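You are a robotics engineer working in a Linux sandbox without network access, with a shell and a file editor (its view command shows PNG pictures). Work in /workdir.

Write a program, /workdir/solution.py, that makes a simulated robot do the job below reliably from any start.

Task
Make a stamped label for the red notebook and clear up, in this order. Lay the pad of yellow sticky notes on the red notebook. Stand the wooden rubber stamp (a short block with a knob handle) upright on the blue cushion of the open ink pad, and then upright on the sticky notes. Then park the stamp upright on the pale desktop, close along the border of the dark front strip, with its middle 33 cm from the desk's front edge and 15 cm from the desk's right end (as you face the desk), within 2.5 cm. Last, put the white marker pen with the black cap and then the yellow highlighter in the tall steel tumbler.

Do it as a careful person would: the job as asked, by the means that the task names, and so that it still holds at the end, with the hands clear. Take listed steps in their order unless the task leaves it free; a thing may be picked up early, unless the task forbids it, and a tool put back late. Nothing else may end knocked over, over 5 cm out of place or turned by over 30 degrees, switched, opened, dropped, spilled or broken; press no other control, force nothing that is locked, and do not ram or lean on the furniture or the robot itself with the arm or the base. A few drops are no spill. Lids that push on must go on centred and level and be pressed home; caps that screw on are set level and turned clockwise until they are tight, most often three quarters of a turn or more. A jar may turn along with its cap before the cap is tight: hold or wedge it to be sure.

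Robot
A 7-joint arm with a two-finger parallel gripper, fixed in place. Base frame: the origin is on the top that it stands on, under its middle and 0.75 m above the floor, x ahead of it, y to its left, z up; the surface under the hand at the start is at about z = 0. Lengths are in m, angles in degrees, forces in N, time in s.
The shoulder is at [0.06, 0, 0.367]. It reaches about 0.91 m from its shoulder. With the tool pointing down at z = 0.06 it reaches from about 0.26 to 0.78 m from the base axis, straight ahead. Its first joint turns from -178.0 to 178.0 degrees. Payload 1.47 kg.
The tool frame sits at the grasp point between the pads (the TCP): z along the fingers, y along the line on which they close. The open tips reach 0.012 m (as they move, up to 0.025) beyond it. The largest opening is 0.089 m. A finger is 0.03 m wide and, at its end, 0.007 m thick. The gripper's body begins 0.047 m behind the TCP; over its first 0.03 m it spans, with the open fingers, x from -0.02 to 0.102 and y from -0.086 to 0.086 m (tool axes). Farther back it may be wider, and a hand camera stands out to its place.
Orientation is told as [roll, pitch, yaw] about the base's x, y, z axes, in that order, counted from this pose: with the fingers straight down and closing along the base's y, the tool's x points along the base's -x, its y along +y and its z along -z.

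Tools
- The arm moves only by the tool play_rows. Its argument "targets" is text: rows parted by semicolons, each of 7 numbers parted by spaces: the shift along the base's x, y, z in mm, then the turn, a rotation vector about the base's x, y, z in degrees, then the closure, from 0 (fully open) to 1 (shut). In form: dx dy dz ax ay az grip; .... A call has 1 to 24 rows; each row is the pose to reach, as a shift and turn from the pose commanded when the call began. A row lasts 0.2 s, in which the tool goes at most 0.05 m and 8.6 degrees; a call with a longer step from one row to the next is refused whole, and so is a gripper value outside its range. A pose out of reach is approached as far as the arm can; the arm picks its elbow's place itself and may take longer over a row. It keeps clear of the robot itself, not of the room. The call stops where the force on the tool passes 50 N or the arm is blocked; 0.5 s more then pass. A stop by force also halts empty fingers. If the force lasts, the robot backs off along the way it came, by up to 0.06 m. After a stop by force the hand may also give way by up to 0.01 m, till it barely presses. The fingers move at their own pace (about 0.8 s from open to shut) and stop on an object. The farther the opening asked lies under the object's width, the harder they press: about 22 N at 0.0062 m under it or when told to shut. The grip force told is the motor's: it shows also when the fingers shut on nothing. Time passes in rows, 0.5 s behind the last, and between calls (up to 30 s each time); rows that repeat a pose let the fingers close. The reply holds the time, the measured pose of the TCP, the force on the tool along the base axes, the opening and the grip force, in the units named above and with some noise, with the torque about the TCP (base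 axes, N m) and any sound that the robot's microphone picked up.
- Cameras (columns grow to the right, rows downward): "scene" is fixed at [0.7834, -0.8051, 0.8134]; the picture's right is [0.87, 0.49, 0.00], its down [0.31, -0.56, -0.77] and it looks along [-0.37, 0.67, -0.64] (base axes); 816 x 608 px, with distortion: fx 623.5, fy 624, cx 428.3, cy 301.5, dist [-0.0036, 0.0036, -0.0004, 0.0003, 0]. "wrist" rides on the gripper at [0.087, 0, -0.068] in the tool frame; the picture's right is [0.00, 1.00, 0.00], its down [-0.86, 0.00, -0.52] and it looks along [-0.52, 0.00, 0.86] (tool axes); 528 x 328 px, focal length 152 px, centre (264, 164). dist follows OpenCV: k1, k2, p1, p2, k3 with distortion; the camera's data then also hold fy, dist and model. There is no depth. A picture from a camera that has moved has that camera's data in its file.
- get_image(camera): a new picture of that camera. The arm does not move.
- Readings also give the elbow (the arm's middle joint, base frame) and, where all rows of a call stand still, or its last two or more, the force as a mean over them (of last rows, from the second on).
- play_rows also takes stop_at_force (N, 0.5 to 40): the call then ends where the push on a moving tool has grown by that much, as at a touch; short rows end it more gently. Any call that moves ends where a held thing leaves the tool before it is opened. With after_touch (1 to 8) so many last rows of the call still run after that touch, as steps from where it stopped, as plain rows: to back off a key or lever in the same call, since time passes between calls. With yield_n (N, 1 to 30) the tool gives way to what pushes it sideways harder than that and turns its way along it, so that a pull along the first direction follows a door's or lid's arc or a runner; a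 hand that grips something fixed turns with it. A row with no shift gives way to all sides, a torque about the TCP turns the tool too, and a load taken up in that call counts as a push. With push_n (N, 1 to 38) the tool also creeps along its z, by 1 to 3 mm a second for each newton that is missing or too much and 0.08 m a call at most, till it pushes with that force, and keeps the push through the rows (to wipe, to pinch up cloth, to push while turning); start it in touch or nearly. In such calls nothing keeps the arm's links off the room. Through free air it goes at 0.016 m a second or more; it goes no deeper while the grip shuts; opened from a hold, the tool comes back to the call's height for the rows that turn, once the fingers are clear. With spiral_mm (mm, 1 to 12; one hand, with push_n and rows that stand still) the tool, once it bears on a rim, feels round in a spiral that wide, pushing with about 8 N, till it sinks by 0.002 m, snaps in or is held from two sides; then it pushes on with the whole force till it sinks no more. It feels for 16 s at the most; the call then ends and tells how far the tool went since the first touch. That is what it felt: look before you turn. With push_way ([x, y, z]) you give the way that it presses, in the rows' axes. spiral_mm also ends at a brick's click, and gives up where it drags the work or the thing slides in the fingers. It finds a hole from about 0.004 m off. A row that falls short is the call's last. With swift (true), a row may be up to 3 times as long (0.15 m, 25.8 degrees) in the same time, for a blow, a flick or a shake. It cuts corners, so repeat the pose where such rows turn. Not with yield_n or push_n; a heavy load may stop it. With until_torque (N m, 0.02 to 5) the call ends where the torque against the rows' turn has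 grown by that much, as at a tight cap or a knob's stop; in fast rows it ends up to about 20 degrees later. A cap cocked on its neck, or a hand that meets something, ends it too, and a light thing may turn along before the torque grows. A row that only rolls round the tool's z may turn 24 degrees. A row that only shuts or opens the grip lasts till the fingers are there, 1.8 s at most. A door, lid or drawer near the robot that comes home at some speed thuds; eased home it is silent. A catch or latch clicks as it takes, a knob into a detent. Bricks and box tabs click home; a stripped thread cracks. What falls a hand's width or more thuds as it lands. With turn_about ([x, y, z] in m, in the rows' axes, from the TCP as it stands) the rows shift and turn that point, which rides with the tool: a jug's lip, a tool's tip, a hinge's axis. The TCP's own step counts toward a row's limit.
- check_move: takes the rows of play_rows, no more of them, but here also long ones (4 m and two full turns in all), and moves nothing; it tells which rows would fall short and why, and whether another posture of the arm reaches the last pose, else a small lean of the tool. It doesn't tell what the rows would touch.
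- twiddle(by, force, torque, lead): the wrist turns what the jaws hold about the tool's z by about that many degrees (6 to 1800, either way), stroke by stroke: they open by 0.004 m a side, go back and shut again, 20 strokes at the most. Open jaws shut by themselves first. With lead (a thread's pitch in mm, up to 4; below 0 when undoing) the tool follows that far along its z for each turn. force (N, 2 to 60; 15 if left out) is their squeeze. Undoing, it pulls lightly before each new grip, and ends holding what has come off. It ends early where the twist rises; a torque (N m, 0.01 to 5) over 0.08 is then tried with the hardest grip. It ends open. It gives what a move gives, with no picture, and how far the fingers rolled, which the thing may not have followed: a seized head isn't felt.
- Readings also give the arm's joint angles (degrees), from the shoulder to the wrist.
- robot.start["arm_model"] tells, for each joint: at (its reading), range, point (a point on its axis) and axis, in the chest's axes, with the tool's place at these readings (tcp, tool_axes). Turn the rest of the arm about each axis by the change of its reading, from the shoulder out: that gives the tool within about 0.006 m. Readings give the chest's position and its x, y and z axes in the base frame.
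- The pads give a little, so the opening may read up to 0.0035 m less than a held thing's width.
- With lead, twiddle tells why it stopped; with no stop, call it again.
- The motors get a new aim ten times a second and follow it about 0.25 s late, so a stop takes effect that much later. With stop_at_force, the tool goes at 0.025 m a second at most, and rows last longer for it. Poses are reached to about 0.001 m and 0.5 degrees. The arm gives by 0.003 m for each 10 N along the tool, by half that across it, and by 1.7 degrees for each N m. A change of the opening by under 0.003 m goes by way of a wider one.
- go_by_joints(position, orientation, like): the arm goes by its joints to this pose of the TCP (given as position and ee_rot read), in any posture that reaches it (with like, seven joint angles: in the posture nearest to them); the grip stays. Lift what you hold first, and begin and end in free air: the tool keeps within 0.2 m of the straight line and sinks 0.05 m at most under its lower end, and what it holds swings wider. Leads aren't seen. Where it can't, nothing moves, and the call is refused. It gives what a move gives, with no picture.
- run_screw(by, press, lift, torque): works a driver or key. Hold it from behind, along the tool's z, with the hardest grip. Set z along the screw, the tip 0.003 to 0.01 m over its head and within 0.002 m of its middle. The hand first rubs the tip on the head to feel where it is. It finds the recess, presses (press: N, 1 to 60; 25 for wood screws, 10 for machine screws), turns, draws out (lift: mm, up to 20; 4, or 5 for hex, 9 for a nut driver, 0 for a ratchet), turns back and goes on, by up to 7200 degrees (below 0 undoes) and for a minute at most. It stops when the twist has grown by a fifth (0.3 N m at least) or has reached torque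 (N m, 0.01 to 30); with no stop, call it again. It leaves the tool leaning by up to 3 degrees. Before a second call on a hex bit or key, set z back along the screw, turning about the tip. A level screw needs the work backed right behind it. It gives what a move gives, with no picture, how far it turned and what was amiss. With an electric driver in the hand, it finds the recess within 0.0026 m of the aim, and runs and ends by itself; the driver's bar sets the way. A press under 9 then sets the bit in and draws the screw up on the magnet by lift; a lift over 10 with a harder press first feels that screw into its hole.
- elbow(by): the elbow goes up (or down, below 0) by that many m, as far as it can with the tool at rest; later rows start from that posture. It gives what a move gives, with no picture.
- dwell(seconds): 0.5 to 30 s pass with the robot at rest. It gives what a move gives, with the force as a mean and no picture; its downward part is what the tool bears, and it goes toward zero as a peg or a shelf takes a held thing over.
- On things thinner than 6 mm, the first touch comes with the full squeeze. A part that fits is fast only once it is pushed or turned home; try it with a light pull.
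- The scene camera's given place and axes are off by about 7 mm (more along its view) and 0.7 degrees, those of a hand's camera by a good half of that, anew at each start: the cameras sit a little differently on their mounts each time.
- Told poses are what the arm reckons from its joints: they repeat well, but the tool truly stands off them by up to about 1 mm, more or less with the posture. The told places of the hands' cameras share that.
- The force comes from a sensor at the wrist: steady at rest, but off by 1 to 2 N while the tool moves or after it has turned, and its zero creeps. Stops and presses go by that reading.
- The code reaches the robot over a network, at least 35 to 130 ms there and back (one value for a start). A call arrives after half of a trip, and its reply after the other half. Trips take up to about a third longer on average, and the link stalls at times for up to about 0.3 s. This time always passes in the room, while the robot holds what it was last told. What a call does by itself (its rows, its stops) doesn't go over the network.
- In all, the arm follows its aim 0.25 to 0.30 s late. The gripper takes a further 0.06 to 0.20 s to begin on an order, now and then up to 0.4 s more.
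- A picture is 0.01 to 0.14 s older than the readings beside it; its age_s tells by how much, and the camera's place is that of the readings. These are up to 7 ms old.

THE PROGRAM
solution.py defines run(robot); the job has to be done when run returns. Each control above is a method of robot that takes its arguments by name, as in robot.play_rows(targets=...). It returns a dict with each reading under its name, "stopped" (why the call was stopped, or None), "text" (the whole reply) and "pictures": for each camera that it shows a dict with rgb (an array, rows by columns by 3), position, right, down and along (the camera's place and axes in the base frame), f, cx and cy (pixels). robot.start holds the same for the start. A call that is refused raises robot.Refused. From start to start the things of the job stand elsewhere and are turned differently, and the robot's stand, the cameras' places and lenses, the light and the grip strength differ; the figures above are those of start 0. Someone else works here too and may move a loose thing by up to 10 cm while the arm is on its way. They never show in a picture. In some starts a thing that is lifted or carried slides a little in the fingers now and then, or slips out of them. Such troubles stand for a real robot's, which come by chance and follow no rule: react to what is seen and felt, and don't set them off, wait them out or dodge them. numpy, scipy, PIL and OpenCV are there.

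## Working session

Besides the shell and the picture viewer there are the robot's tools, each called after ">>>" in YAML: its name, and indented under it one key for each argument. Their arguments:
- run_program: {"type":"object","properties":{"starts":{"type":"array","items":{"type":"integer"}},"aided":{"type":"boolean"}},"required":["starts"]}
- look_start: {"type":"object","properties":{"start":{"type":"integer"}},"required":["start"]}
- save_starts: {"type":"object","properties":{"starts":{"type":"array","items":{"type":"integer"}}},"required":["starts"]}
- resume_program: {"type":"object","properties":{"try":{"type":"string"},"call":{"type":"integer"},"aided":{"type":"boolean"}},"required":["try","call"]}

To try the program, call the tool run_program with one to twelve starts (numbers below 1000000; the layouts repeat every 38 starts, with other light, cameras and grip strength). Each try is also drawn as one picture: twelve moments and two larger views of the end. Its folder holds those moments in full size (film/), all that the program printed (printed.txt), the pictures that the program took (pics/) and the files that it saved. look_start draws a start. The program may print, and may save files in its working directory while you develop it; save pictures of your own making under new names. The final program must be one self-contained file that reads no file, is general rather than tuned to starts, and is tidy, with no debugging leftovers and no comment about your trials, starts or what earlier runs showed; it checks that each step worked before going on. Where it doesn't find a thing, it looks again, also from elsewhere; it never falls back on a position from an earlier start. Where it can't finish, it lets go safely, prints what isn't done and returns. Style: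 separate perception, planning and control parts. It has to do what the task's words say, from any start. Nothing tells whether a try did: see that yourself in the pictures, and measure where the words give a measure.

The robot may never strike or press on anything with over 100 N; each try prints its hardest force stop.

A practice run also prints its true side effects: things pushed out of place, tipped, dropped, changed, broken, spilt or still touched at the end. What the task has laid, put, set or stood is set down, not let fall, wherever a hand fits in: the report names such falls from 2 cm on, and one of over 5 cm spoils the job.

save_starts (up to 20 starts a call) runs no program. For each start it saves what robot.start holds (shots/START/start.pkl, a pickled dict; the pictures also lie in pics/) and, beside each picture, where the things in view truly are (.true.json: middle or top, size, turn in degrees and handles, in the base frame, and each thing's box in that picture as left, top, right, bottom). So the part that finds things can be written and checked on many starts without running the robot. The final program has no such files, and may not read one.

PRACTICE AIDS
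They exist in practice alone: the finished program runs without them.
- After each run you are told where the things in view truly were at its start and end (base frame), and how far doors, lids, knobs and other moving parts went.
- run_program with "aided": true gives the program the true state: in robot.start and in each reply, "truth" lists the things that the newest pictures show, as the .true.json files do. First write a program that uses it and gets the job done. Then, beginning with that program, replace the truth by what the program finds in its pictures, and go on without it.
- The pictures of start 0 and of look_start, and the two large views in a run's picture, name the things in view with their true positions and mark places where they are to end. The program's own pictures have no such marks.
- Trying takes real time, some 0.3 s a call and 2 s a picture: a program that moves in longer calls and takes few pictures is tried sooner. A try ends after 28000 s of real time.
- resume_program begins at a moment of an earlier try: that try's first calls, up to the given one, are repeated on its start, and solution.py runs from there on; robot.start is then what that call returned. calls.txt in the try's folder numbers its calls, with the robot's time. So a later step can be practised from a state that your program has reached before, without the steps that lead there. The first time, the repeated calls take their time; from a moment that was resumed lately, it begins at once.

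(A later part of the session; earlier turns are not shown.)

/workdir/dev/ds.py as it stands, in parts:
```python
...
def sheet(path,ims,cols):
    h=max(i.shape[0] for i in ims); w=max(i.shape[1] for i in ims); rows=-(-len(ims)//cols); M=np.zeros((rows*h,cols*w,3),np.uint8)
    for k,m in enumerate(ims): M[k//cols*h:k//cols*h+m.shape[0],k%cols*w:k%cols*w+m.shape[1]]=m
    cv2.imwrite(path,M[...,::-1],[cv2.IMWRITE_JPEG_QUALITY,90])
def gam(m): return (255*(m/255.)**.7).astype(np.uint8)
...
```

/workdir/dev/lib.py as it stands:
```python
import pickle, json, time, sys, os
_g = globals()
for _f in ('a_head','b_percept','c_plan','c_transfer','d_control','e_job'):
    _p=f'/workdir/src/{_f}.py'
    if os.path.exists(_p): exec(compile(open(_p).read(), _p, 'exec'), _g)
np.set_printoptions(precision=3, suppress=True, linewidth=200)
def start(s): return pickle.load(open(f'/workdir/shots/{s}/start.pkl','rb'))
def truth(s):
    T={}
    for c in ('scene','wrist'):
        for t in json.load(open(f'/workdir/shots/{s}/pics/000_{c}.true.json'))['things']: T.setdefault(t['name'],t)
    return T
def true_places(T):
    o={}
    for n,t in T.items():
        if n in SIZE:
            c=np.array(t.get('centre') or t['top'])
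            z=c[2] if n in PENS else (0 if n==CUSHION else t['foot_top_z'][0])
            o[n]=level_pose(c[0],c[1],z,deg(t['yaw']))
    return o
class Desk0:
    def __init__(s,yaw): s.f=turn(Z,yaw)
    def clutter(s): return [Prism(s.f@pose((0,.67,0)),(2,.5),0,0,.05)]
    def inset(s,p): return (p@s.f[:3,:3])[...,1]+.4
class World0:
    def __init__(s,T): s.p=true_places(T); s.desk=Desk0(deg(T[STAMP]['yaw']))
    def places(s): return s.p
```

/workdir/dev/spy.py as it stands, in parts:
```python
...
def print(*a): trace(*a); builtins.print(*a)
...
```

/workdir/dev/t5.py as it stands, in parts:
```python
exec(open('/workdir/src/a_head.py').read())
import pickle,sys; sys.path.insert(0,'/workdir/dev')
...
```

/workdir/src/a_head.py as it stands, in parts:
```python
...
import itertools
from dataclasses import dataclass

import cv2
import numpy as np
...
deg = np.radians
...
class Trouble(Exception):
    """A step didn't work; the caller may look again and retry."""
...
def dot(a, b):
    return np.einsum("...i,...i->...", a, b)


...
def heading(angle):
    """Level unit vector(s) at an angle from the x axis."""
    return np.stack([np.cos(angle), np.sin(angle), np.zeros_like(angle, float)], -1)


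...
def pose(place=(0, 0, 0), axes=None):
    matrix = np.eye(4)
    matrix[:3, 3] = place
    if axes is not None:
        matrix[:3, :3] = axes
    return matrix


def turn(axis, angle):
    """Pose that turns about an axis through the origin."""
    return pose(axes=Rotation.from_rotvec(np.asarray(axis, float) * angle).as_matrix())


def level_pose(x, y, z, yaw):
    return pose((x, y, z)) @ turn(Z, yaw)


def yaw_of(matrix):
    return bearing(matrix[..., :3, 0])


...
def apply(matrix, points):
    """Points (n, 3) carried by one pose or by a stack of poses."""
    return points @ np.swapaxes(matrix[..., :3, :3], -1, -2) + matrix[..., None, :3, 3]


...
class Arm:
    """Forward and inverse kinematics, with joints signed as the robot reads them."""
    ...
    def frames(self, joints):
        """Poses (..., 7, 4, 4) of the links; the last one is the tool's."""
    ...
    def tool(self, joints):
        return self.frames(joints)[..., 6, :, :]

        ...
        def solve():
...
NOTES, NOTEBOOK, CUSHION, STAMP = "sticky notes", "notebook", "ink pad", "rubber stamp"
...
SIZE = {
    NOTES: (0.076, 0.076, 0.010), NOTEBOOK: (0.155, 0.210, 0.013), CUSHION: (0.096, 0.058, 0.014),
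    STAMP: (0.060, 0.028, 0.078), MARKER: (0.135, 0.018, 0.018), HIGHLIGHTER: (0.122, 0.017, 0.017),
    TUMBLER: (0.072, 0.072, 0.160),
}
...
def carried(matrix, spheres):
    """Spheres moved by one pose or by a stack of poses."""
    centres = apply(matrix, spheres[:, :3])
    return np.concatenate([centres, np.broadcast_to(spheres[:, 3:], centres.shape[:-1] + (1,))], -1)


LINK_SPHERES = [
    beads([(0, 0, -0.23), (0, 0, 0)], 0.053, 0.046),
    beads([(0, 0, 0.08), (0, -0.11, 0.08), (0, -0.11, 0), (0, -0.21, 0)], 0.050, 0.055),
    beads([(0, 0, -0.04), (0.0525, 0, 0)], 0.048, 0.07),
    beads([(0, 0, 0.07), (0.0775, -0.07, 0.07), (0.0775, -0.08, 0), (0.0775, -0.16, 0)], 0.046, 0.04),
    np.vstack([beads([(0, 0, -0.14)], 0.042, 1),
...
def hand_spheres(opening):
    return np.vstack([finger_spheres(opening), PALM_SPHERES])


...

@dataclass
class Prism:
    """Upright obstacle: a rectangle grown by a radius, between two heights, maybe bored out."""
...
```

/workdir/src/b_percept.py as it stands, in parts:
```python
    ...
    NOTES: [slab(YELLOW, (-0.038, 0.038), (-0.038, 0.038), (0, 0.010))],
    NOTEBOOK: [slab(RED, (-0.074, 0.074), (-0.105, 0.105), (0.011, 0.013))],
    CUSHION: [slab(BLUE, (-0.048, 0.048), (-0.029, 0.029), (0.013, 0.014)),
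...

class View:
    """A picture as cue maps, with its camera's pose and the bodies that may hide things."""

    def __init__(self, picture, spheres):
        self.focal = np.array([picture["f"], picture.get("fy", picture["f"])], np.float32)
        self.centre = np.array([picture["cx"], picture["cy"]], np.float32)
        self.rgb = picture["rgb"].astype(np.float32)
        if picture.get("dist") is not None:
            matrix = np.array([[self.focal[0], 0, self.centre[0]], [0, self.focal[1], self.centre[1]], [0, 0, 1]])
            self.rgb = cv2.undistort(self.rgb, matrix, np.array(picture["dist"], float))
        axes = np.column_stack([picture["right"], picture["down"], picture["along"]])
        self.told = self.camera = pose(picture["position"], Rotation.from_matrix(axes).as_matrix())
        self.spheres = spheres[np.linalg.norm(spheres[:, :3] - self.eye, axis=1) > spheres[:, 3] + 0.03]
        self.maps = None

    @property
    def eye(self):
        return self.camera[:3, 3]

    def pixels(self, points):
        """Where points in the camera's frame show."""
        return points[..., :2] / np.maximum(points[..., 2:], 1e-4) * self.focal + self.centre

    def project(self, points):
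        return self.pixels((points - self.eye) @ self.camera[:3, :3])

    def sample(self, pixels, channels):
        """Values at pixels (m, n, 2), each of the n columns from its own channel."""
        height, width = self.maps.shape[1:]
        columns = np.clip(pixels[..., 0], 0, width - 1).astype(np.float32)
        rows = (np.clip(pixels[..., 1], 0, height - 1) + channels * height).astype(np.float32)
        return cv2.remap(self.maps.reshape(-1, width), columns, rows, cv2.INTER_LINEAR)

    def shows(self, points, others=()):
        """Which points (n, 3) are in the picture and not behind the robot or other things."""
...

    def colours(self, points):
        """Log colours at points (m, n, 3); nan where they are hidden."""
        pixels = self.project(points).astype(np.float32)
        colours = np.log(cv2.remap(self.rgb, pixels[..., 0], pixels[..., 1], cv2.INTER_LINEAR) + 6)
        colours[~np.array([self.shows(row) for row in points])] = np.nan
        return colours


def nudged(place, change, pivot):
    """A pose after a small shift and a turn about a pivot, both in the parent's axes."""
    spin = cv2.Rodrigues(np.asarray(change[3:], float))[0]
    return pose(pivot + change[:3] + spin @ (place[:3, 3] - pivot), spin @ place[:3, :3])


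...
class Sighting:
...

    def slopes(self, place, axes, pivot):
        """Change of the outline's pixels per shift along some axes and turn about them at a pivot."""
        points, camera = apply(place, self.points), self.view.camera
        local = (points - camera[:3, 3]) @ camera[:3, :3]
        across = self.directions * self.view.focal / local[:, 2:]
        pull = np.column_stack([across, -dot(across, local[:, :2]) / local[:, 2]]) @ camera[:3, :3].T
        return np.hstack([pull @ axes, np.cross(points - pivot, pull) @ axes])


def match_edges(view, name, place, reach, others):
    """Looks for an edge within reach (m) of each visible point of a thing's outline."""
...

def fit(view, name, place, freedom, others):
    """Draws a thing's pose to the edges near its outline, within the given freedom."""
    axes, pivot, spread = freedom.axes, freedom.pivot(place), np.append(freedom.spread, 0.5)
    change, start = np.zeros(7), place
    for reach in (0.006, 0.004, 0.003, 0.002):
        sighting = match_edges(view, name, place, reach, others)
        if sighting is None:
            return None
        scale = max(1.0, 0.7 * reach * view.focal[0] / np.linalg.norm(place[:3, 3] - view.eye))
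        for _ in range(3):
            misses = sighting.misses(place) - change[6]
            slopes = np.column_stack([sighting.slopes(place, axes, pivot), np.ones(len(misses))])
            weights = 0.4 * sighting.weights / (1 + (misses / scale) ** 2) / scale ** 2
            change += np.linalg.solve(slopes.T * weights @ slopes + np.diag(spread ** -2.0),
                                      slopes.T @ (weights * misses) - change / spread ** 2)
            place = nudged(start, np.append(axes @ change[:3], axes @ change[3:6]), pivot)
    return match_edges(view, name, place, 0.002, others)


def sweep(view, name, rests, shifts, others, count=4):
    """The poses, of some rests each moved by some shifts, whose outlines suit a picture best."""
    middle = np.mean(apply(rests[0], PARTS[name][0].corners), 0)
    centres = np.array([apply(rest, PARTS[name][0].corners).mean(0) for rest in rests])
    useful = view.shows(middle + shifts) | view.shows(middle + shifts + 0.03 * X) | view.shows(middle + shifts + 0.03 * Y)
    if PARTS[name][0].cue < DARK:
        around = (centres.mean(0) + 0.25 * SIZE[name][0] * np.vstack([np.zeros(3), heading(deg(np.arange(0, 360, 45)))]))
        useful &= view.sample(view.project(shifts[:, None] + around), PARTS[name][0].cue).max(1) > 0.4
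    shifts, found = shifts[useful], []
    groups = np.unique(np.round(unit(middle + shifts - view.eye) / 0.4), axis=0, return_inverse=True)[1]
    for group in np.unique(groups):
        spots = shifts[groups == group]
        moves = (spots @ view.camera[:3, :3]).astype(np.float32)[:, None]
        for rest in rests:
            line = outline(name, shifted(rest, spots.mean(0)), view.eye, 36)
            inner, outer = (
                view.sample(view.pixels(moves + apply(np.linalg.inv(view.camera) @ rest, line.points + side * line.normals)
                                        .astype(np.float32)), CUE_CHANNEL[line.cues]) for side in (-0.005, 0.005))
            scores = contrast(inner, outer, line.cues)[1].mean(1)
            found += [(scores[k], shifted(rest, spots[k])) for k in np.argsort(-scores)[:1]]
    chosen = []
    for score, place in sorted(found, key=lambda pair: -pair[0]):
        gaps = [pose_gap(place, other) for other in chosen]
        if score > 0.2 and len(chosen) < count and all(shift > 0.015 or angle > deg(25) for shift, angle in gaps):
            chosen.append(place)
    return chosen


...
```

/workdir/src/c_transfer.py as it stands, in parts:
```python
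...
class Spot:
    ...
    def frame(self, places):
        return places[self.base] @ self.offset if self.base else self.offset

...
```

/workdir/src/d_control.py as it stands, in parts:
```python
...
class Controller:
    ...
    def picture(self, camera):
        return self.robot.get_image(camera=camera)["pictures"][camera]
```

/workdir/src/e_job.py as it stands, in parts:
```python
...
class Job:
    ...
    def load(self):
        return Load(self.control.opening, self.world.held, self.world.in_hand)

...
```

```bash
cd /workdir && cat src/d_control.py src/e_job.py dev/spy.py dev/stub.py dev/p1.py; ls runs
```

```text
# =============================================================================
# Control
# =============================================================================

class Controller:
    """Makes the robot's calls and keeps its latest readings."""

    TOOL_DOWN = np.diag([-1.0, 1.0, -1.0])
    MOST_ROWS = 24

    def __init__(self, robot, arm):
        self.robot, self.arm = robot, arm
        self.readings = robot.start
        self.aim = self.tool
        self.closure = 1 - min(self.opening / FULL_OPENING, 1)

    @property
    def tool(self):
        turned = Rotation.from_euler("xyz", self.readings["ee_rot"], degrees=True).as_matrix()
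        return pose(self.readings["position"], turned @ self.TOOL_DOWN)

    @property
    def joints(self):
        return deg(self.readings["joint angles"])

    @property
    def opening(self):
        return self.readings["finger_gap"]

    def _settle(self, reply, target):
        """Takes in a reply; tells whether the tool came to its target."""
        self.readings = reply
        distance, angle = pose_gap(self.tool, target)
        arrived = not reply["stopped"] and distance < 0.004 and angle < deg(2)
        self.aim = target if arrived else self.tool
        return arrived

    def _play(self, targets, **options):
        for first in range(0, len(targets), self.MOST_ROWS):
            batch, rows = targets[first:first + self.MOST_ROWS], []
            for target in batch:
                shift = 1000 * (target[:3, 3] - self.aim[:3, 3])
                spin = Rotation.from_matrix(target[:3, :3] @ self.aim[:3, :3].T).as_rotvec(degrees=True)
                rows.append(" ".join(f"{value:.3f}" for value in (*shift, *spin, self.closure)))
            if not self._settle(self.robot.play_rows(targets="; ".join(rows), **options), batch[-1]):
                return False
        return True

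    def _line(self, start, target, step):
        distance, angle = pose_gap(start, target)
        spin = Rotation.from_matrix(target[:3, :3] @ start[:3, :3].T).as_rotvec()
        return [pose(start[:3, 3] + part * (target[:3, 3] - start[:3, 3]),
                     Rotation.from_rotvec(part * spin).as_matrix() @ start[:3, :3])
                for part in np.linspace(0, 1, int(max(distance / step, angle / deg(6))) + 2)[1:]]

    def slide(self, target, step=0.02, touch=None):
        """Moves the tool in a straight line; tells whether it arrived.

        With touch, the move ends where the push on the tool has grown by that force.
        """
        return self._play(self._line(self.aim, target, step), **({"stop_at_force": touch} if touch else {}))

    def _swing(self, joints):
        target = self.arm.tool(joints)
        angles = Rotation.from_matrix(target[:3, :3] @ self.TOOL_DOWN).as_euler("xyz", degrees=True)
        return self._settle(self.robot.go_by_joints(
            position=target[:3, 3].tolist(), orientation=angles.tolist(), like=np.degrees(joints).tolist()), target)

    def _trace(self, start, end):
        stops = [self.aim, *self.arm.tool(np.linspace(start, end, 4)[1:])]
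        return self._play([target for a, b in zip(stops, stops[1:]) for target in self._line(a, b, 0.02)])

    def follow(self, goal):
        """Moves all joints evenly to a posture; tells whether the tool arrived.

        The robot refuses joint moves close to things. There, rows trace the same way.
        """
        count = int(np.abs(goal - self.joints).max() / deg(12)) + 2
        path, done = np.linspace(self.joints, goal, count + 1), 0
        while done < count:
            for end in sorted({count, count - 1, (done + count) // 2, done + 1} - {done}, reverse=True):
                try:
                    arrived = self._swing(path[end])
                    break
                except self.robot.Refused:
                    continue
            else:
                arrived = self._trace(path[done], path[end])
            if not arrived:
                return False
            done = end
        return True

    def set_opening(self, opening):
        closure = float(np.clip(1 - opening / FULL_OPENING, 0, 1))
        if abs(closure - self.closure) > 0.01:
            self.closure = closure
            self._play([self.aim])

    def picture(self, camera):
        return self.robot.get_image(camera=camera)["pictures"][camera]


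# =============================================================================
# The job
# =============================================================================

class Job:
    """Carries out the steps, looking before and after each of them."""

    TRIES = 5
    TOUCH = 3.0

    def __init__(self, robot):
        self.arm = Arm(robot.start)
        self.control = Controller(robot, self.arm)
        self.world = World(robot, self.arm)
        self.planner = TransferPlanner(self.arm, self.world)

    # Moving

    @property
    def load(self):
        return Load(self.control.opening, self.world.held, self.world.in_hand)

    def check_hold(self):
        name = self.world.held
        if name and self.control.opening < 0.5 * HELD_WIDTH[name]:
            self.world.lose(self.control.tool)
            raise Trouble(f"the {name} slipped out of the fingers")

    def expect(self, arrived):
        self.check_hold()
        if not arrived:
            raise Trouble(f"a move ended early: {self.control.readings['stopped']}")

    def travel(self, *postures):
        """Goes to the first of some postures to which there is a free way."""
        for joints in postures[:4]:
            route = self.planner.route(self.control.joints, joints, self.load, self.planner.obstacles())
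            if route:
                for posture in route:
                    self.expect(self.control.follow(posture))
                return
        raise Trouble("there is no free way")

    # Looking

    def look(self, camera="wrist", seek=()):
        picture = self.control.picture(camera)
        return self.world.observe(camera, picture, self.control.joints, self.control.opening, seek)

    def look_down_at(self, name, height=0.2):
        place = self.world.places()[name][:3, 3] + SIZE[name][2] * Z
        self.travel(*self.planner.lookouts(place, self.load, height))
        return name in self.look(seek=[name])

    def survey(self):
        self.control.set_opening(FULL_OPENING)
        middle = self.arm.outward(np.mean([place[:3, 3] for place in self.world.places().values()], 0))
        for swing, reach, height, tilt, roll in ((20, 0.42, 0.30, 15, -50), (-30, 0.42, 0.30, 15, 0), (0, 0.68, 0.24, 25, 0)):
            azimuth = middle + deg(swing)
            tool = tool_pose(self.arm.shoulder * X + reach * heading(azimuth) + height * Z, azimuth, deg(tilt), deg(roll))
            self.travel(self.planner.rate(tool[None], self.load, self.planner.obstacles())[0][0])
            self.look(seek=SIZE)
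            if swing < 0:
                self.look("scene", seek=SIZE)

    def find(self, name):
        if not self.look_down_at(name):
            self.look("scene", seek=[name])
            if not self.look_down_at(name, 0.3):
                raise Trouble(f"the {name} isn't to be seen")

    def has_moved(self, name, before, distance, angle):
        shift, spin = pose_gap(before, self.world.places()[name])
        return shift > distance or (spin > angle and name != TUMBLER)

    # Handling

    def take(self, name, goal):
        for _ in range(self.TRIES):
            planned = self.world.places()[name]
            plan = self.planner.transfer(name, goal)
            if not plan:
                raise Trouble(f"there is no way to take the {name}")
            pick = plan[0]
            self.control.set_opening(OPEN_WIDTH[name])
            self.travel(pick.entry_joints)
            self.look(seek=[name])
            if self.has_moved(name, planned, 0.012, deg(10)):
                continue
            seen = self.world.places()[name]
            correction = seen @ np.linalg.inv(planned)
            self.expect(self.control.slide(correction @ pick.entry))
            arrived = self.control.slide(correction @ pick.tool, touch=2 * self.TOUCH)
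            self.look(seek=[name])
            if not arrived or self.has_moved(name, seen, 0.005, deg(8)):
                self.control.slide(correction @ pick.entry)
                continue
            self.control.set_opening(0)
            if abs(self.control.opening - HELD_WIDTH[name]) > 0.006:
                self.control.set_opening(OPEN_WIDTH[name])
                self.control.slide(correction @ pick.entry)
                continue
            self.world.take(name, self.control.tool)
            self.expect(self.control.slide(correction @ pick.exit))
            self.look()
            return
        raise Trouble(f"the {name} couldn't be taken")

    def bring(self, goal):
        """Carries the held thing to just above its goal; returns the station there."""
        for _ in range(self.TRIES):
            station = self.planner.put(self.load, goal, self.control.joints)
            if not station:
                raise Trouble(f"there is no way to put down the {self.world.held}")
            distance, angle = pose_gap(self.control.tool, station.entry)
            if distance < 0.015 and angle < deg(8):
                self.expect(self.control.slide(station.entry))
                return station
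            self.travel(station.entry_joints)
            self.look(seek=[goal.base])
            self.look("scene")
        raise Trouble(f"the {self.world.held} couldn't be lined up")

    def let_go(self, station):
        self.control.set_opening(OPEN_WIDTH[self.world.held])
        self.world.release(self.control.tool)
        self.expect(self.control.slide(shifted(self.control.aim, (station.exit - station.tool)[:3, 3])))

    def set_down(self, name, goal):
        self.take(name, goal)
        station = self.bring(goal)
        self.expect(self.control.slide(shifted(station.tool, 0.012 * Z)))
        self.control.slide(shifted(station.tool, -0.01 * Z), step=0.0015, touch=self.TOUCH)
        self.check_hold()
        self.let_go(station)
        self.look(seek=[name])
        if not goal.holds(self.world.places(), name):
            raise Trouble(f"the {name} isn't where it should be")

    def stow(self, name, goal):
        self.find(TUMBLER)
        self.find(name)
        self.take(name, goal)
        station = self.bring(goal)
        arrived = self.control.slide(station.tool, step=0.004, touch=self.TOUCH)
        self.check_hold()
        if not arrived: print("   insertion stopped")
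        self.let_go(station)
        self.world.stow(name)

    def recover(self):
        if not self.world.held:
            self.look("scene", seek=SIZE)

    def attempt(self, action, name, goal):
        for _ in range(self.TRIES):
            try:
                return action(name, goal)
            except Trouble as trouble:
                print("Trouble:", trouble)
                if self.world.held:
                    raise
                self.recover()
        raise Trouble("too many tries")

    def run(self):
        self.survey()
        on = {name: pose(SIZE[name][2] * Z) for name in (NOTEBOOK, CUSHION, NOTES)}
        side = self.arm.outward(self.world.places()[TUMBLER][:3, 3])
        for action, name, goal in (
                (self.set_down, NOTES, Spot(NOTEBOOK, on[NOTEBOOK], 0.03, np.pi / 2)),
                (self.set_down, STAMP, Spot(CUSHION, on[CUSHION], 0.015, np.pi, 1.0)),
                (self.set_down, STAMP, Spot(NOTES, on[NOTES], 0.015, np.pi / 2)),
                (self.set_down, STAMP, Spot(None, self.world.desk.parking(), 0.012, np.pi, 4.0)),
                (self.stow, MARKER, Inside(side, -0.007, 0.015)),
                (self.stow, HIGHLIGHTER, Inside(side + np.pi, 0.014, 0.012))):
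            trace(name)
            self.control.robot.watch = name
            self.attempt(action, name, goal)
        self.find(TUMBLER)
        self.look("scene")


import builtins
_trace=open('trace.txt','w')
def trace(*a): builtins.print(*a,file=_trace,flush=True)
def print(*a): trace(*a); builtins.print(*a)
class Spy:
    """Development only: logs the calls."""
    def __init__(s, robot):
        s._r = robot; s.start = robot.start; s.Refused = robot.Refused; s.log = []; s.truth = {}; s.watch=None; s.last=robot.start
        s._truth(robot.start); s.log.append(('start', {}, robot.start)); s.n=0
    def _truth(s, r):
        for t in r.get('truth') or []:
            n=t['name']+(' body' if t['name']=='ink pad' and 'centre' in t else ''); o=s.truth.get(n)
            if o and n in SIZE and n!=s.watch:
                a,b=np.array(o.get('centre') or o['top']),np.array(t.get('centre') or t['top'])
                if np.abs(a-b).max()>.004: print('   MOVED',n,a,o['yaw'],'->',b,t['yaw'])
            s.truth[n] = t
    def __getattr__(s, name):
        f = getattr(s._r, name)
        def call(**kw):
            try: r = f(**kw); s.n+=1
            except s.Refused as e:
                trace('   REFUSED', name, str(e)[:40], np.round(kw.get('position',0),3).tolist()); raise
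            s._truth(r); s.log.append((name, kw, r))
            if 'position' in r:
                s.last=r
                std={'stopped','text','time_s','position','ee_rot','force','wrist_torque','finger_gap','grasp_force','joint angles','elbow','chest position','chest axes','truth','pictures',"joints allow a turn about the tool's z of"}
                x = {k:v for k,v in r.items() if k not in std and k!='mean force' and not k.startswith('stopped')}
                dq = ' dq%.0f'%np.abs(np.array(kw['like'])-r['joint angles']).max() if 'like' in kw else ''
                w=''
                if s.watch in s.truth and r.get('truth'):
                    t=s.truth[s.watch]; R=Rotation.from_euler('xyz',r['ee_rot'],degrees=True).as_matrix()@np.diag([-1.,1,-1])
                    w=' | %s y%.0f t%s in %s'%(t['centre'],t['yaw'],t['tilt'],np.round(1000*R.T@(np.array(t['centre'])-r['position'])).astype(int).tolist())
                trace('   #%d %s t%.1f p%s F%s g%.1f/%.0f q%s%s %s %s%s' % (s.n,name[:4], r['time_s'], np.round(np.array(r['position'])*1000).astype(int).tolist(), r['force'], r['finger_gap']*1000, r['grasp_force'], np.round(r['joint angles']).astype(int).tolist(), dq, (r['stopped'] or '')[:60], x or '', w))
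            return r
        return call
    def dump(s):
        import pickle
        pickle.dump(s.log, open('log.pkl', 'wb'))

class Desk0:
    def __init__(s,yaw): s.f=turn(Z,yaw)
    def clutter(s): return [Prism(s.f@pose((0,.67,0)),(2,.5),0,0,.05)]
    def inset(s,p): return (p@s.f[:3,:3])[...,1]+.4
    def parking(s): return s.f@pose((s.x,-.07,0))
class World:
    def __init__(s,spy,arm):
        s.spy=spy; s.arm=arm; s.desk=Desk0(deg(spy.truth[STAMP]['yaw'])); s.gone=set(); w=spy.truth.get('desk right wing'); s.desk.x=.7+(np.array(w['top'])@s.desk.f[:3,0]) if w else .77; s.held=None; s.in_hand=None; s.p={}; s.pull()
    def pull(s):
        for n,t in s.spy.truth.items():
            if n in SIZE:
                c=np.array(t.get('centre') or t['top'])
                z=c[2] if n in PENS else (0 if n==CUSHION else t['foot_top_z'][0])
                s.p[n]=level_pose(c[0],c[1],z,deg(t['yaw']))
    def places(s): return {n:p for n,p in s.p.items() if n!=s.held and n not in s.gone}
    def observe(s,camera,picture,joints,opening,seek):
        s.pull(); return {t['name'] for t in s.spy.log[-1][2].get('truth') or []}
    def take(s,name,tool): s.held=name; s.in_hand=np.linalg.inv(tool)@s.p[name]
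    def release(s,tool): s.p[s.held]=tool@s.in_hand; s.held=s.in_hand=None
    def lose(s,tool): s.held=s.in_hand=None
    def stow(s,name): s.gone.add(name)
def run(robot):
    robot=Spy(robot)
    try: Job(robot).run()
    except Trouble as t: print('GAVE UP',t)
    finally: robot.dump()
from lib import *
def desc(st):
    z=st.tool[:3,2]; return 't%2.0f'%np.degrees(np.arccos(-z[2]))+('f' if st.tool[2,0]<-.05 else ' ')
for s in map(int,sys.argv[1:]) if len(sys.argv)>1 else range(38):
    S=start(s); T=truth(s); W=World0(T); arm=Arm(S); P=TransferPlanner(arm,W); out=[]; t0=time.time()
    dx=np.hypot(*T['desk right end']['top'][:2]) if 'desk right end' in T else .1
    park=W.desk.f@pose((.8,-.07,0))
    q=deg(S['joint angles'])
    for name,goal in ((NOTES,lambda:Spot(W.p[NOTEBOOK]@pose((0,0,.013)),NOTEBOOK,np.pi/2,.05)),(STAMP,lambda:Spot(W.p[CUSHION]@pose((0,0,.014)),CUSHION,np.pi,1)),
        (STAMP,lambda:Spot(W.p[NOTES]@pose((0,0,.01)),NOTES,np.pi/2,.05)),(STAMP,lambda:Spot(park,None,np.pi,4)),(MARKER,lambda:Inside(W.p[TUMBLER])),(HIGHLIGHTER,lambda:Inside(W.p[TUMBLER]))):
        g=goal(); r=P.transfer(name,g)
        if r is None:
            out.append('  ---NONE---   ')
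            if name in PENS: del W.p[name]
            else: W.p[name]=g.frame
            continue
        a,b,c=r; ih=np.linalg.inv(a.tool)@W.p[name]
        r1=P.route(q,a.entry_joints,Load(OPEN_WIDTH[name]),P.obstacles()); r2=P.route(a.exit_joints,b.entry_joints,Load(HELD_WIDTH[name],name,ih),P.obstacles(name)); q=b.exit_joints
        W.p[name]=b.tool@ih
        x=''
        if name in PENS: x='d%2.0f'%(1000*(W.p[name][2,3]-SIZE[name][0]/2-.007)); del W.p[name]
        out.append('%s>%s %4.1f %s%s%s'%(desc(a),desc(b),c,len(r1) if r1 else 'X',len(r2) if r2 else 'X',x))
    print('%2d'%s,' | '.join(out),'%.0fs'%(time.time()-t0),flush=True)
002_start1
004_start0
005_start0
006_start0
007_start0
008_start0
009_start0
010_start1
010_start2
010_start3
010_start6
011_start10
011_start12
011_start13
011_start19
011_start34
011_start4
011_start5
011_start7
```

```bash
cd /workdir/dev && cat > t10.py <<'E'
from ds import *
ims=[]
for s in (0,5,22,28,18,9):
    S=start(s)
    a=S['pictures']['scene']['rgb']; b=S['pictures']['wrist']['rgb']
    ims.append(np.hstack([cv2.resize(gam(a),(544,405),interpolation=cv2.INTER_AREA),cv2.copyMakeBorder(cv2.resize(gam(b),(440,273),interpolation=cv2.INTER_AREA),0,132,0,0,0)]))
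sheet('v.jpg',ims,2)
E
python t10.py; python - <<'E'
import json
for t in json.load(open('/workdir/shots/0/pics/000_scene.true.json'))['things']: print({k:v for k,v in t.items() if k not in('box',)})
E
```

```text
{'name': 'sticky notes', 'centre': [0.655, -0.348, 0.005], 'size': [0.076, 0.076, 0.01], 'yaw': 160.0, 'tilt': 0, 'foot_top_z': [0.0, 0.01]}
{'name': 'notebook', 'centre': [0.453, -0.243, 0.007], 'size': [0.155, 0.21, 0.013], 'yaw': 99.0, 'tilt': 0, 'foot_top_z': [0.0, 0.013]}
{'name': 'rubber stamp', 'centre': [0.756, -0.152, 0.039], 'size': [0.062, 0.03, 0.078], 'yaw': 0.0, 'tilt': 0, 'foot_top_z': [0.0, 0.078]}
{'name': 'ink pad', 'top': [0.713, 0.104, 0.014], 'size': [0.096, 0.058], 'yaw': -150.0}
{'name': 'marker pen', 'centre': [0.375, 0.082, 0.009], 'size': [0.135, 0.02, 0.018], 'yaw': -151.0, 'tilt': 0, 'foot_top_z': [0.0, 0.018]}
{'name': 'steel tumbler', 'centre': [0.516, 0.063, 0.08], 'size': [0.074, 0.072, 0.16], 'yaw': 106.0, 'tilt': 0, 'foot_top_z': [0.0, 0.16]}
{'name': 'highlighter', 'centre': [0.139, -0.174, 0.009], 'size': [0.122, 0.017, 0.017], 'yaw': -82.0, 'tilt': 0, 'foot_top_z': [0.0, 0.017]}
```

View /workdir/dev/v.jpg

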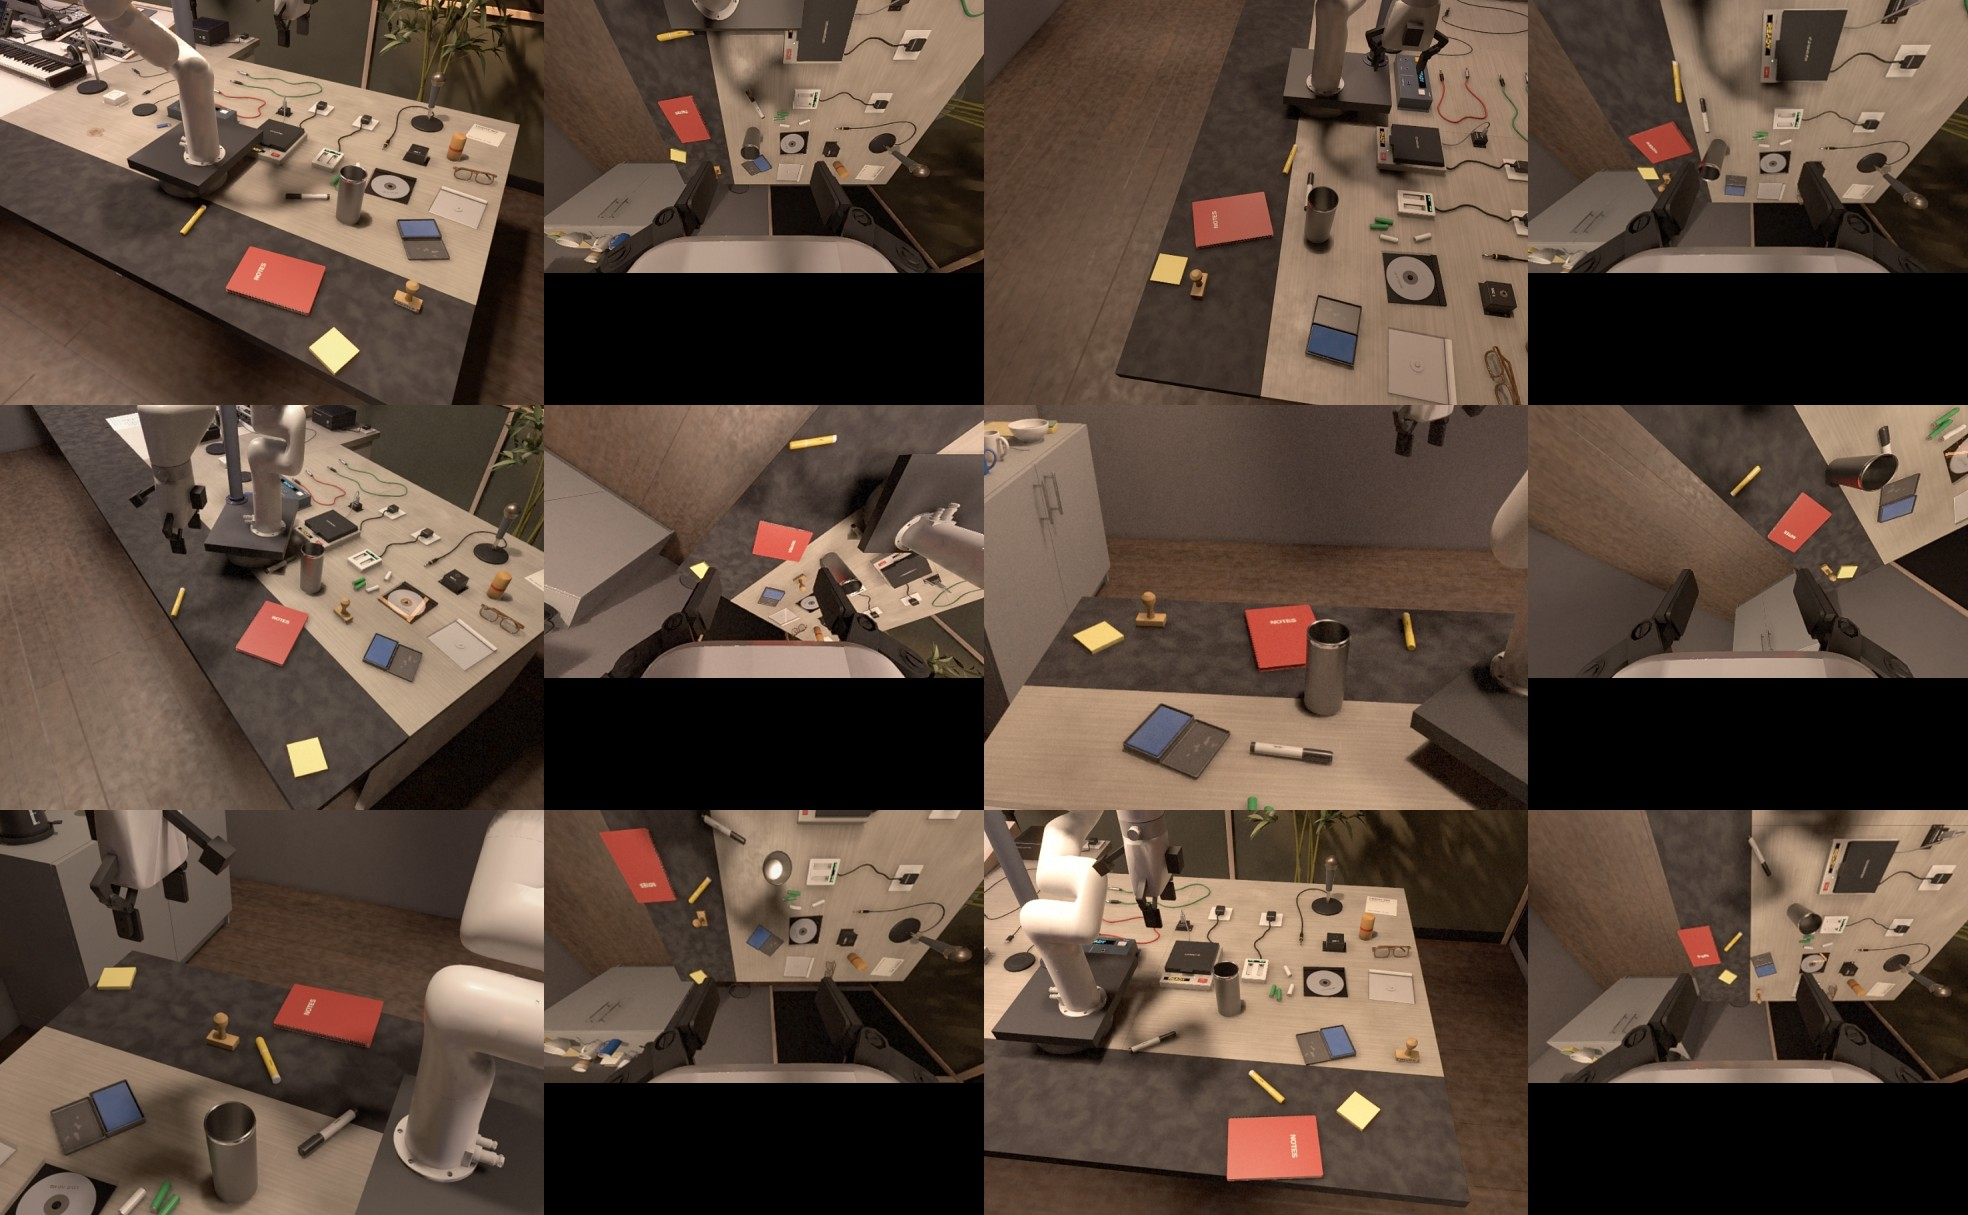

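```bash
cd /workdir && python - <<'E'
import re
p='src/b_percept.py'; s=open(p).read()
a=s.index('class View:'); b=s.index('    def pixels(self, points):')
s=s[:a]+'''class View:
    """A picture with its camera's pose, the tool's pose and the robot's parts that may hide things."""

    def __init__(self, source, picture, mount, tool, spheres):
        self.source, self.mount, self.tool = source, mount, tool
        self.focal = np.array([picture["f"], picture.get("fy", picture["f"])], np.float32)
        self.centre = np.array([picture["cx"], picture["cy"]], np.float32)
        self.rgb = picture["rgb"].astype(np.float32)
        if picture.get("dist") is not None:
            matrix = np.array([[self.focal[0], 0, self.centre[0]], [0, self.focal[1], self.centre[1]], [0, 0, 1]])
            self.rgb = cv2.undistort(self.rgb, matrix, np.array(picture["dist"], float))
        axes = np.column_stack([picture["right"], picture["down"], picture["along"]])
        self.told = pose(picture["position"], Rotation.from_matrix(axes).as_matrix())
        self.spheres = spheres[np.linalg.norm(spheres[:, :3] - self.eye, axis=1) > spheres[:, 3] + 0.03]
        self.maps = None

    @property
    def camera(self):
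        return self.told @ self.mount

    @property
    def eye(self):
        return self.camera[:3, 3]

'''+s[b:]
a=s.index('    def colours(self, points):'); b=s.index('def nudged(')
s=s[:a]+'''    @cached_property
    def _desktop_logs(self):
        """Log colours of the picture; nan where the robot hides the desktop's plane."""
        height, width = self.rgb.shape[:2]
        pixels = np.dstack(np.meshgrid(np.arange(3, width, 6), np.arange(3, height, 6)))
        rays = np.dstack([(pixels - self.centre) / self.focal, np.ones(pixels.shape[:2])]) @ self.camera[:3, :3].T
        points = self.eye + rays * self.eye[2] / np.maximum(-rays[..., 2:], 0.1)
        shown = ndimage.binary_erosion(self.shows(points.reshape(-1, 3)).reshape(pixels.shape[:2]))
        shown = cv2.resize(shown.astype(np.uint8), (width, height), interpolation=cv2.INTER_NEAREST)
        return np.where(shown[..., None], np.log(self.rgb + 6), np.float32(np.nan))

    def colours(self, points):
        """Log colours at points (m, n, 3) on the desktop; nan where they aren't seen."""
        pixels = np.clip(self.project(points), -9, 9999).astype(np.float32)
        return cv2.remap(self._desktop_logs, pixels[..., 0], pixels[..., 1], cv2.INTER_LINEAR, borderValue=(np.nan,) * 3)


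'''+s[b:]
a=s.index('def fit(view'); b=s.index('def sweep(')
s=s[:a]+'''def fit(view, name, place, hinge, spread, others):
    """Draws a thing's pose to the edges near its outline; it may shift and turn in a hinge frame by a spread."""
    axes, pivot, spread = hinge[:3, :3], hinge[:3, 3], np.append(spread, 0.5)
    change, start = np.zeros(7), place
    for reach in (0.006, 0.004, 0.003, 0.002):
        sighting = match_edges(view, name, place, reach, others)
        if sighting is None:
            return None
        scale = max(1.0, 0.7 * reach * view.focal[0] / np.linalg.norm(place[:3, 3] - view.eye))
        for _ in range(3):
            misses = sighting.misses(place) - change[6]
            slopes = np.column_stack([sighting.slopes(place, hinge), np.ones(len(misses))])
            weights = 0.4 * sighting.weights / (1 + (misses / scale) ** 2) / scale ** 2
            change += np.linalg.solve(slopes.T * weights @ slopes + np.diag(spread ** -2.0),
                                      slopes.T @ (weights * misses) - change / spread ** 2)
            place = nudged(start, np.append(axes @ change[:3], axes @ change[3:6]), pivot)
    return match_edges(view, name, place, 0.002, others)


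'''+s[b:]
s=s.replace('''    def slopes(self, place, axes, pivot):
        """Change of the outline's pixels per shift along some axes and turn about them at a pivot."""''','''    def slopes(self, place, hinge):
        """Change of the outline's pixels per shift along a frame's axes and per turn about them."""''')
s=s.replace("return np.hstack([pull @ axes, np.cross(points - pivot, pull) @ axes])","return np.hstack([pull @ hinge[:3, :3], np.cross(points - hinge[:3, 3], pull) @ hinge[:3, :3]])")
s=s.replace("(-0.074, 0.074), (-0.105, 0.105)","(-0.076, 0.076), (-0.105, 0.105)")
s=s[:s.index('@dataclass\nclass Freedom')].rstrip()+'\n'
open(p,'w').write(s)
p='src/a_head.py'; s=open(p).read()
s=s.replace("from dataclasses import dataclass\n","from dataclasses import dataclass\nfrom functools import cached_property\n")
open(p,'w').write(s)
E
cat > src/b_desk.py <<'E'


def strongest_edge(views, frame, span, offsets, turns, tint):
    """The line on the desktop, near a frame's x axis, across which the log colour grows most by a tint.

    Returns the line's frame and the mean growth towards its y. Close views count most.
    """
    grid = np.dstack([*np.meshgrid(np.linspace(*span, 60), offsets), np.zeros((len(offsets), 60))])
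    best = (-np.inf, frame, 0.0)
    for angle in turns:
        points, sums, counts = apply(frame @ turn(Z, angle), grid), 0.0, 1e-9
        for view in views:
            shades = view.colours(points) @ tint
            steps = np.clip(shades[4:] - shades[:-4], -1, 1)
            weights = np.isfinite(steps) / (0.1 + dot(points - view.eye, points - view.eye)[2:-2]) ** 2
            sums, counts = sums + (weights * np.nan_to_num(steps)).sum(1), counts + weights.sum(1)
        scores = ndimage.gaussian_filter1d(sums / (counts + 0.3 * counts.max()), 1.0)
        k = scores.argmax()
        if scores[k] > best[0]:
            best = (scores[k], frame @ turn(Z, angle) @ pose(offsets[k + 2] * Y), sums[k] / counts[k])
    return best[1:]


class Desk:
    """The desk's edges, in a frame whose x runs along the dark strip's border and whose y points into the pale part."""

    BRIGHTER, GREYER = np.full(3, 1 / 3), np.array([-3.0, 0, 3.0])
    PARKING_FROM_FRONT, PARKING_FROM_END = 0.33, 0.15
    FREE_DEPTH, CLUTTER_HEIGHT = 0.26, 0.05

    def __init__(self, views):
        self.frame, growth = strongest_edge(
            views, pose(), (0.15, 0.85), np.arange(-0.32, 0.32, 0.01), deg(np.arange(-180, 180, 2)), self.BRIGHTER)
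        if growth < 0.4:
            raise Trouble("the desk's dark strip isn't to be seen")
        self.front, self.end = -self.PARKING_FROM_FRONT, 1.0

    def measure(self, views):
        """Finds the border, the right end and the front edge exactly."""
        def crosswise(x):
            return self.frame @ level_pose(x, 0, 0, np.pi / 2)

        middle = 0.6 * self.end
        border = strongest_edge(views, self.frame @ pose(middle * X), (-0.35, 0.3), np.arange(-0.04, 0.04, 0.0015),
                                deg(np.arange(-3, 3.1, 0.25)), self.BRIGHTER)[0]
        self.frame = border @ pose(-middle * X)
        end = strongest_edge(views, crosswise(0.9), (0.01, 0.45), np.arange(-0.4, 0.4, 0.005), [0], self.BRIGHTER)[0]
        end, end_growth = strongest_edge(views, end, (0.01, 0.3), np.arange(-0.02, 0.02, 0.0015), [0], self.BRIGHTER)
        front, front_growth = strongest_edge(
            views, self.frame, (0.15, 0.85), np.arange(-0.45, -0.15, 0.004), [0], self.GREYER)
        if end_growth < 0.2:
            raise Trouble("the desk's right end isn't to be seen")
        self.end = self.local(end[:3, 3])[0]
        if front_growth > 0.1:
            self.front = self.local(front[:3, 3])[1]

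    def local(self, points):
        return (points - self.frame[:3, 3]) @ self.frame[:3, :3]

    def pale(self, views):
        """The pale top's colour in some views of one camera."""
        band = np.dstack([*np.meshgrid(np.linspace(0.15, 0.85, 60), np.linspace(0.03, 0.2, 12)), np.zeros((12, 60))])
        colours = np.vstack([view.colours(apply(self.frame, band)).reshape(-1, 3) for view in views])
        colours = colours[np.isfinite(colours[:, 0])]
        if len(colours) < 30:
            return np.percentile(views[0].rgb, 80, (0, 1)).astype(np.float32)
        brightness = colours.mean(1)
        low, high = np.percentile(brightness, (45, 85))
        return np.exp(np.median(colours[(brightness >= low) & (brightness <= high)], 0)) - 6

    def inset(self, points):
        """How far points lie inside the front edge and the right end."""
        local = self.local(points)
        return np.minimum(local[..., 1] - self.front, self.end - local[..., 0])

    def clutter(self):
        """The back of the desk, where other people's things lie, as an obstacle."""
        return [Prism(self.frame @ pose((self.FREE_DEPTH + 0.5) * Y), (2, 0.5), 0, 0, self.CLUTTER_HEIGHT)]

    def parking(self):
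        """Where the stamp is to stand: at the given measures, and wholly on the pale top."""
        depth = np.clip(self.front + self.PARKING_FROM_FRONT, SIZE[STAMP][1] / 2 + 0.007, 0.03)
        return self.frame @ pose((self.end - self.PARKING_FROM_END, depth, 0))
E
sed -i "s/('a_head','b_percept','c_plan'/('a_head','b_percept','b_desk','b_world','c_plan'/" dev/lib.py
cd dev && cat > t11.py <<'E'
from ds import *
def mk(arm,cam,pic,joints,opening,tool):
    fr=arm.frames(joints); sp=np.vstack([carried(fr[k],b) for k,b in enumerate(LINK_SPHERES)]+[carried(tool,hand_spheres(opening))])
    return View(cam,pic,np.eye(4),tool,sp)
for s in range(40):
    S=start(s); T=truth(s); arm=Arm(S); q=deg(S['joint angles']); t0=time.time()
    vs=[mk(arm,c,S['pictures'][c],q,S['finger_gap'],arm.tool(q)) for c in ('wrist','scene')]
    try:
        d=Desk(vs); r=(np.degrees(yaw_of(d.frame)).round(1),(d.frame[:3,3]@d.frame[:3,1]).round(3))
        d.measure(vs[:1])
        w=T.get('desk right wing')
        print(s,T[STAMP]['yaw'],r,np.degrees(yaw_of(d.frame)).round(1),(d.frame[:3,3]@d.frame[:3,1]).round(3),'front %.3f end %.3f'%(d.front,d.end),w and round(.85+np.array(w['top'])@heading(deg(T[STAMP]['yaw'])),3),[d.pale([v]).round() for v in vs],'%.1fs'%(time.time()-t0))
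    except Trouble as e: print(s,r,e)
E
python t11.py
```

```text
0 0.0 (np.float64(0.0), np.float64(-0.07)) 0.0 -0.075 front -0.322 end 0.891 None [array([131., 100.,  76.], dtype=float32), array([170., 134., 102.], dtype=float32)] 0.3s
1 (np.float64(128.0), np.float64(-0.3)) the desk's right end isn't to be seen
2 0.0 (np.float64(0.0), np.float64(-0.08)) -0.2 -0.074 front -0.318 end 0.948 None [array([143., 114.,  86.], dtype=float32), array([144., 118.,  92.], dtype=float32)] 0.3s
3 (np.float64(0.0), np.float64(-0.07)) the desk's right end isn't to be seen
4 0.0 (np.float64(2.0), np.float64(-0.09)) 0.0 -0.079 front -0.330 end 1.007 1.0 [array([149., 118.,  89.], dtype=float32), array([122.,  94.,  71.], dtype=float32)] 0.3s
5 0.0 (np.float64(0.0), np.float64(-0.08)) 0.0 -0.075 front -0.322 end 0.997 1.0 [array([124.,  97.,  74.], dtype=float32), array([125.,  95.,  72.], dtype=float32)] 0.3s
6 0.0 (np.float64(-2.0), np.float64(-0.06)) -0.2 -0.073 front -0.326 end 0.960 None [array([165., 133., 104.], dtype=float32), array([108.,  87.,  68.], dtype=float32)] 0.3s
7 0.0 (np.float64(-2.0), np.float64(-0.06)) -0.8 -0.071 front -0.314 end 0.888 None [array([138., 103.,  76.], dtype=float32), array([156., 115.,  83.], dtype=float32)] 0.3s
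8 (np.float64(134.0), np.float64(-0.26)) the desk's right end isn't to be seen
9 0.0 (np.float64(0.0), np.float64(-0.08)) 0.0 -0.079 front -0.170 end 1.053 1.05 [array([147., 114.,  84.], dtype=float32), array([176., 136., 100.], dtype=float32)] 0.3s
10 0.0 (np.float64(0.0), np.float64(-0.08)) -0.5 -0.076 front -0.318 end 0.953 0.95 [array([148., 117.,  89.], dtype=float32), array([130., 103.,  78.], dtype=float32)] 0.3s
11 0.0 (np.float64(0.0), np.float64(-0.09)) 0.0 -0.083 front -0.174 end 0.952 None [array([152., 119.,  91.], dtype=float32), array([171., 135.,  99.], dtype=float32)] 0.3s
12 (np.float64(0.0), np.float64(-0.08)) the desk's right end isn't to be seen
13 0.0 (np.float64(0.0), np.float64(-0.07)) 0.2 -0.074 front -0.322 end 0.950 0.95 [array([167., 129.,  95.], dtype=float32), array([151., 114.,  83.], dtype=float32)] 0.3s
14 0.0 (np.float64(0.0), np.float64(-0.07)) 0.5 -0.081 front -0.322 end 0.943 None [array([125.,  95.,  71.], dtype=float32), array([202., 154., 114.], dtype=float32)] 0.3s
15 0.0 (np.float64(0.0), np.float64(-0.08)) -0.5 -0.07 front -0.318 end 0.943 0.95 [array([151., 112.,  83.], dtype=float32), array([136.,  98.,  71.], dtype=float32)] 0.3s
16 (np.float64(-180.0), np.float64(-0.15)) the desk's right end isn't to be seen
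17 0.0 (np.float64(0.0), np.float64(-0.08)) -0.5 -0.08 front -0.318 end 0.958 0.95 [array([159., 124.,  94.], dtype=float32), array([132., 101.,  77.], dtype=float32)] 0.2s
18 0.0 (np.float64(0.0), np.float64(-0.08)) 0.0 -0.078 front -0.194 end 0.908 None [array([129.,  99.,  74.], dtype=float32), array([117.,  91.,  70.], dtype=float32)] 0.3s
19 0.0 (np.float64(-2.0), np.float64(-0.07)) -0.5 -0.085 front -0.326 end 1.048 1.05 [array([146., 114.,  86.], dtype=float32), array([130., 102.,  79.], dtype=float32)] 0.3s
20 0.0 (np.float64(0.0), np.float64(-0.07)) 0.0 -0.077 front -0.322 end 0.950 None [array([142., 109.,  80.], dtype=float32), array([130., 100.,  74.], dtype=float32)] 0.2s
21 (np.float64(0.0), np.float64(-0.07)) the desk's right end isn't to be seen
22 (np.float64(108.0), np.float64(0.09)) the desk's right end isn't to be seen
23 0.0 (np.float64(0.0), np.float64(-0.08)) -0.5 -0.077 front -0.310 end 0.950 0.95 [array([145., 114.,  87.], dtype=float32), array([150., 118.,  91.], dtype=float32)] 0.3s
24 (np.float64(2.0), np.float64(-0.09)) the desk's right end isn't to be seen
25 (np.float64(0.0), np.float64(-0.07)) the desk's right end isn't to be seen
26 (np.float64(-166.0), np.float64(-0.3)) the desk's right end isn't to be seen
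27 0.0 (np.float64(0.0), np.float64(-0.09)) 0.0 -0.092 front -0.334 end 0.962 0.95 [array([154., 117.,  88.], dtype=float32), array([170., 133.,  98.], dtype=float32)] 0.3s
28 45.0 (np.float64(44.0), np.float64(-0.07)) 44.5 -0.078 front -0.318 end 0.934 None [array([151., 119.,  89.], dtype=float32), array([149., 112.,  83.], dtype=float32)] 0.3s
29 0.0 (np.float64(0.0), np.float64(-0.09)) -0.5 -0.081 front -0.326 end 0.962 0.95 [array([130.,  99.,  74.], dtype=float32), array([155., 123.,  95.], dtype=float32)] 0.3s
30 0.0 (np.float64(0.0), np.float64(-0.07)) 0.0 -0.075 front -0.322 end 0.902 None [array([126.,  98.,  75.], dtype=float32), array([137., 100.,  72.], dtype=float32)] 0.3s
31 0.0 (np.float64(0.0), np.float64(-0.08)) 0.0 -0.078 front -0.322 end 1.016 1.0 [array([153., 117.,  86.], dtype=float32), array([144., 112.,  84.], dtype=float32)] 0.3s
32 (np.float64(168.0), np.float64(-0.12)) the desk's right end isn't to be seen
33 (np.float64(174.0), np.float64(-0.14)) the desk's right end isn't to be seen
34 -45.0 (np.float64(-46.0), np.float64(-0.07)) -45.5 -0.075 front -0.330 end 1.020 1.0 [array([136., 102.,  75.], dtype=float32), array([181., 138., 102.], dtype=float32)] 0.3s
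35 0.0 (np.float64(0.0), np.float64(-0.07)) -0.2 -0.07 front -0.322 end 0.959 None [array([154., 120.,  91.], dtype=float32), array([120.,  90.,  65.], dtype=float32)] 0.3s
36 45.0 (np.float64(46.0), np.float64(-0.08)) 44.8 -0.074 front -0.314 end 0.960 None [array([146., 110.,  81.], dtype=float32), array([162., 125.,  94.], dtype=float32)] 0.3s
37 0.0 (np.float64(2.0), np.float64(-0.09)) 0.5 -0.078 front -0.314 end 0.830 None [array([116.,  89.,  67.], dtype=float32), array([165., 128.,  95.], dtype=float32)] 0.3s
38 0.0 (np.float64(0.0), np.float64(-0.07)) -0.2 -0.068 front -0.310 end 0.886 None [array([120.,  92.,  69.], dtype=float32), array([136., 107.,  80.], dtype=float32)] 0.3s
39 0.0 (np.float64(0.0), np.float64(-0.08)) -0.2 -0.08 front -0.318 end 0.957 0.95 [array([152., 118.,  89.], dtype=float32), array([164., 132., 101.], dtype=float32)] 0.3s
```

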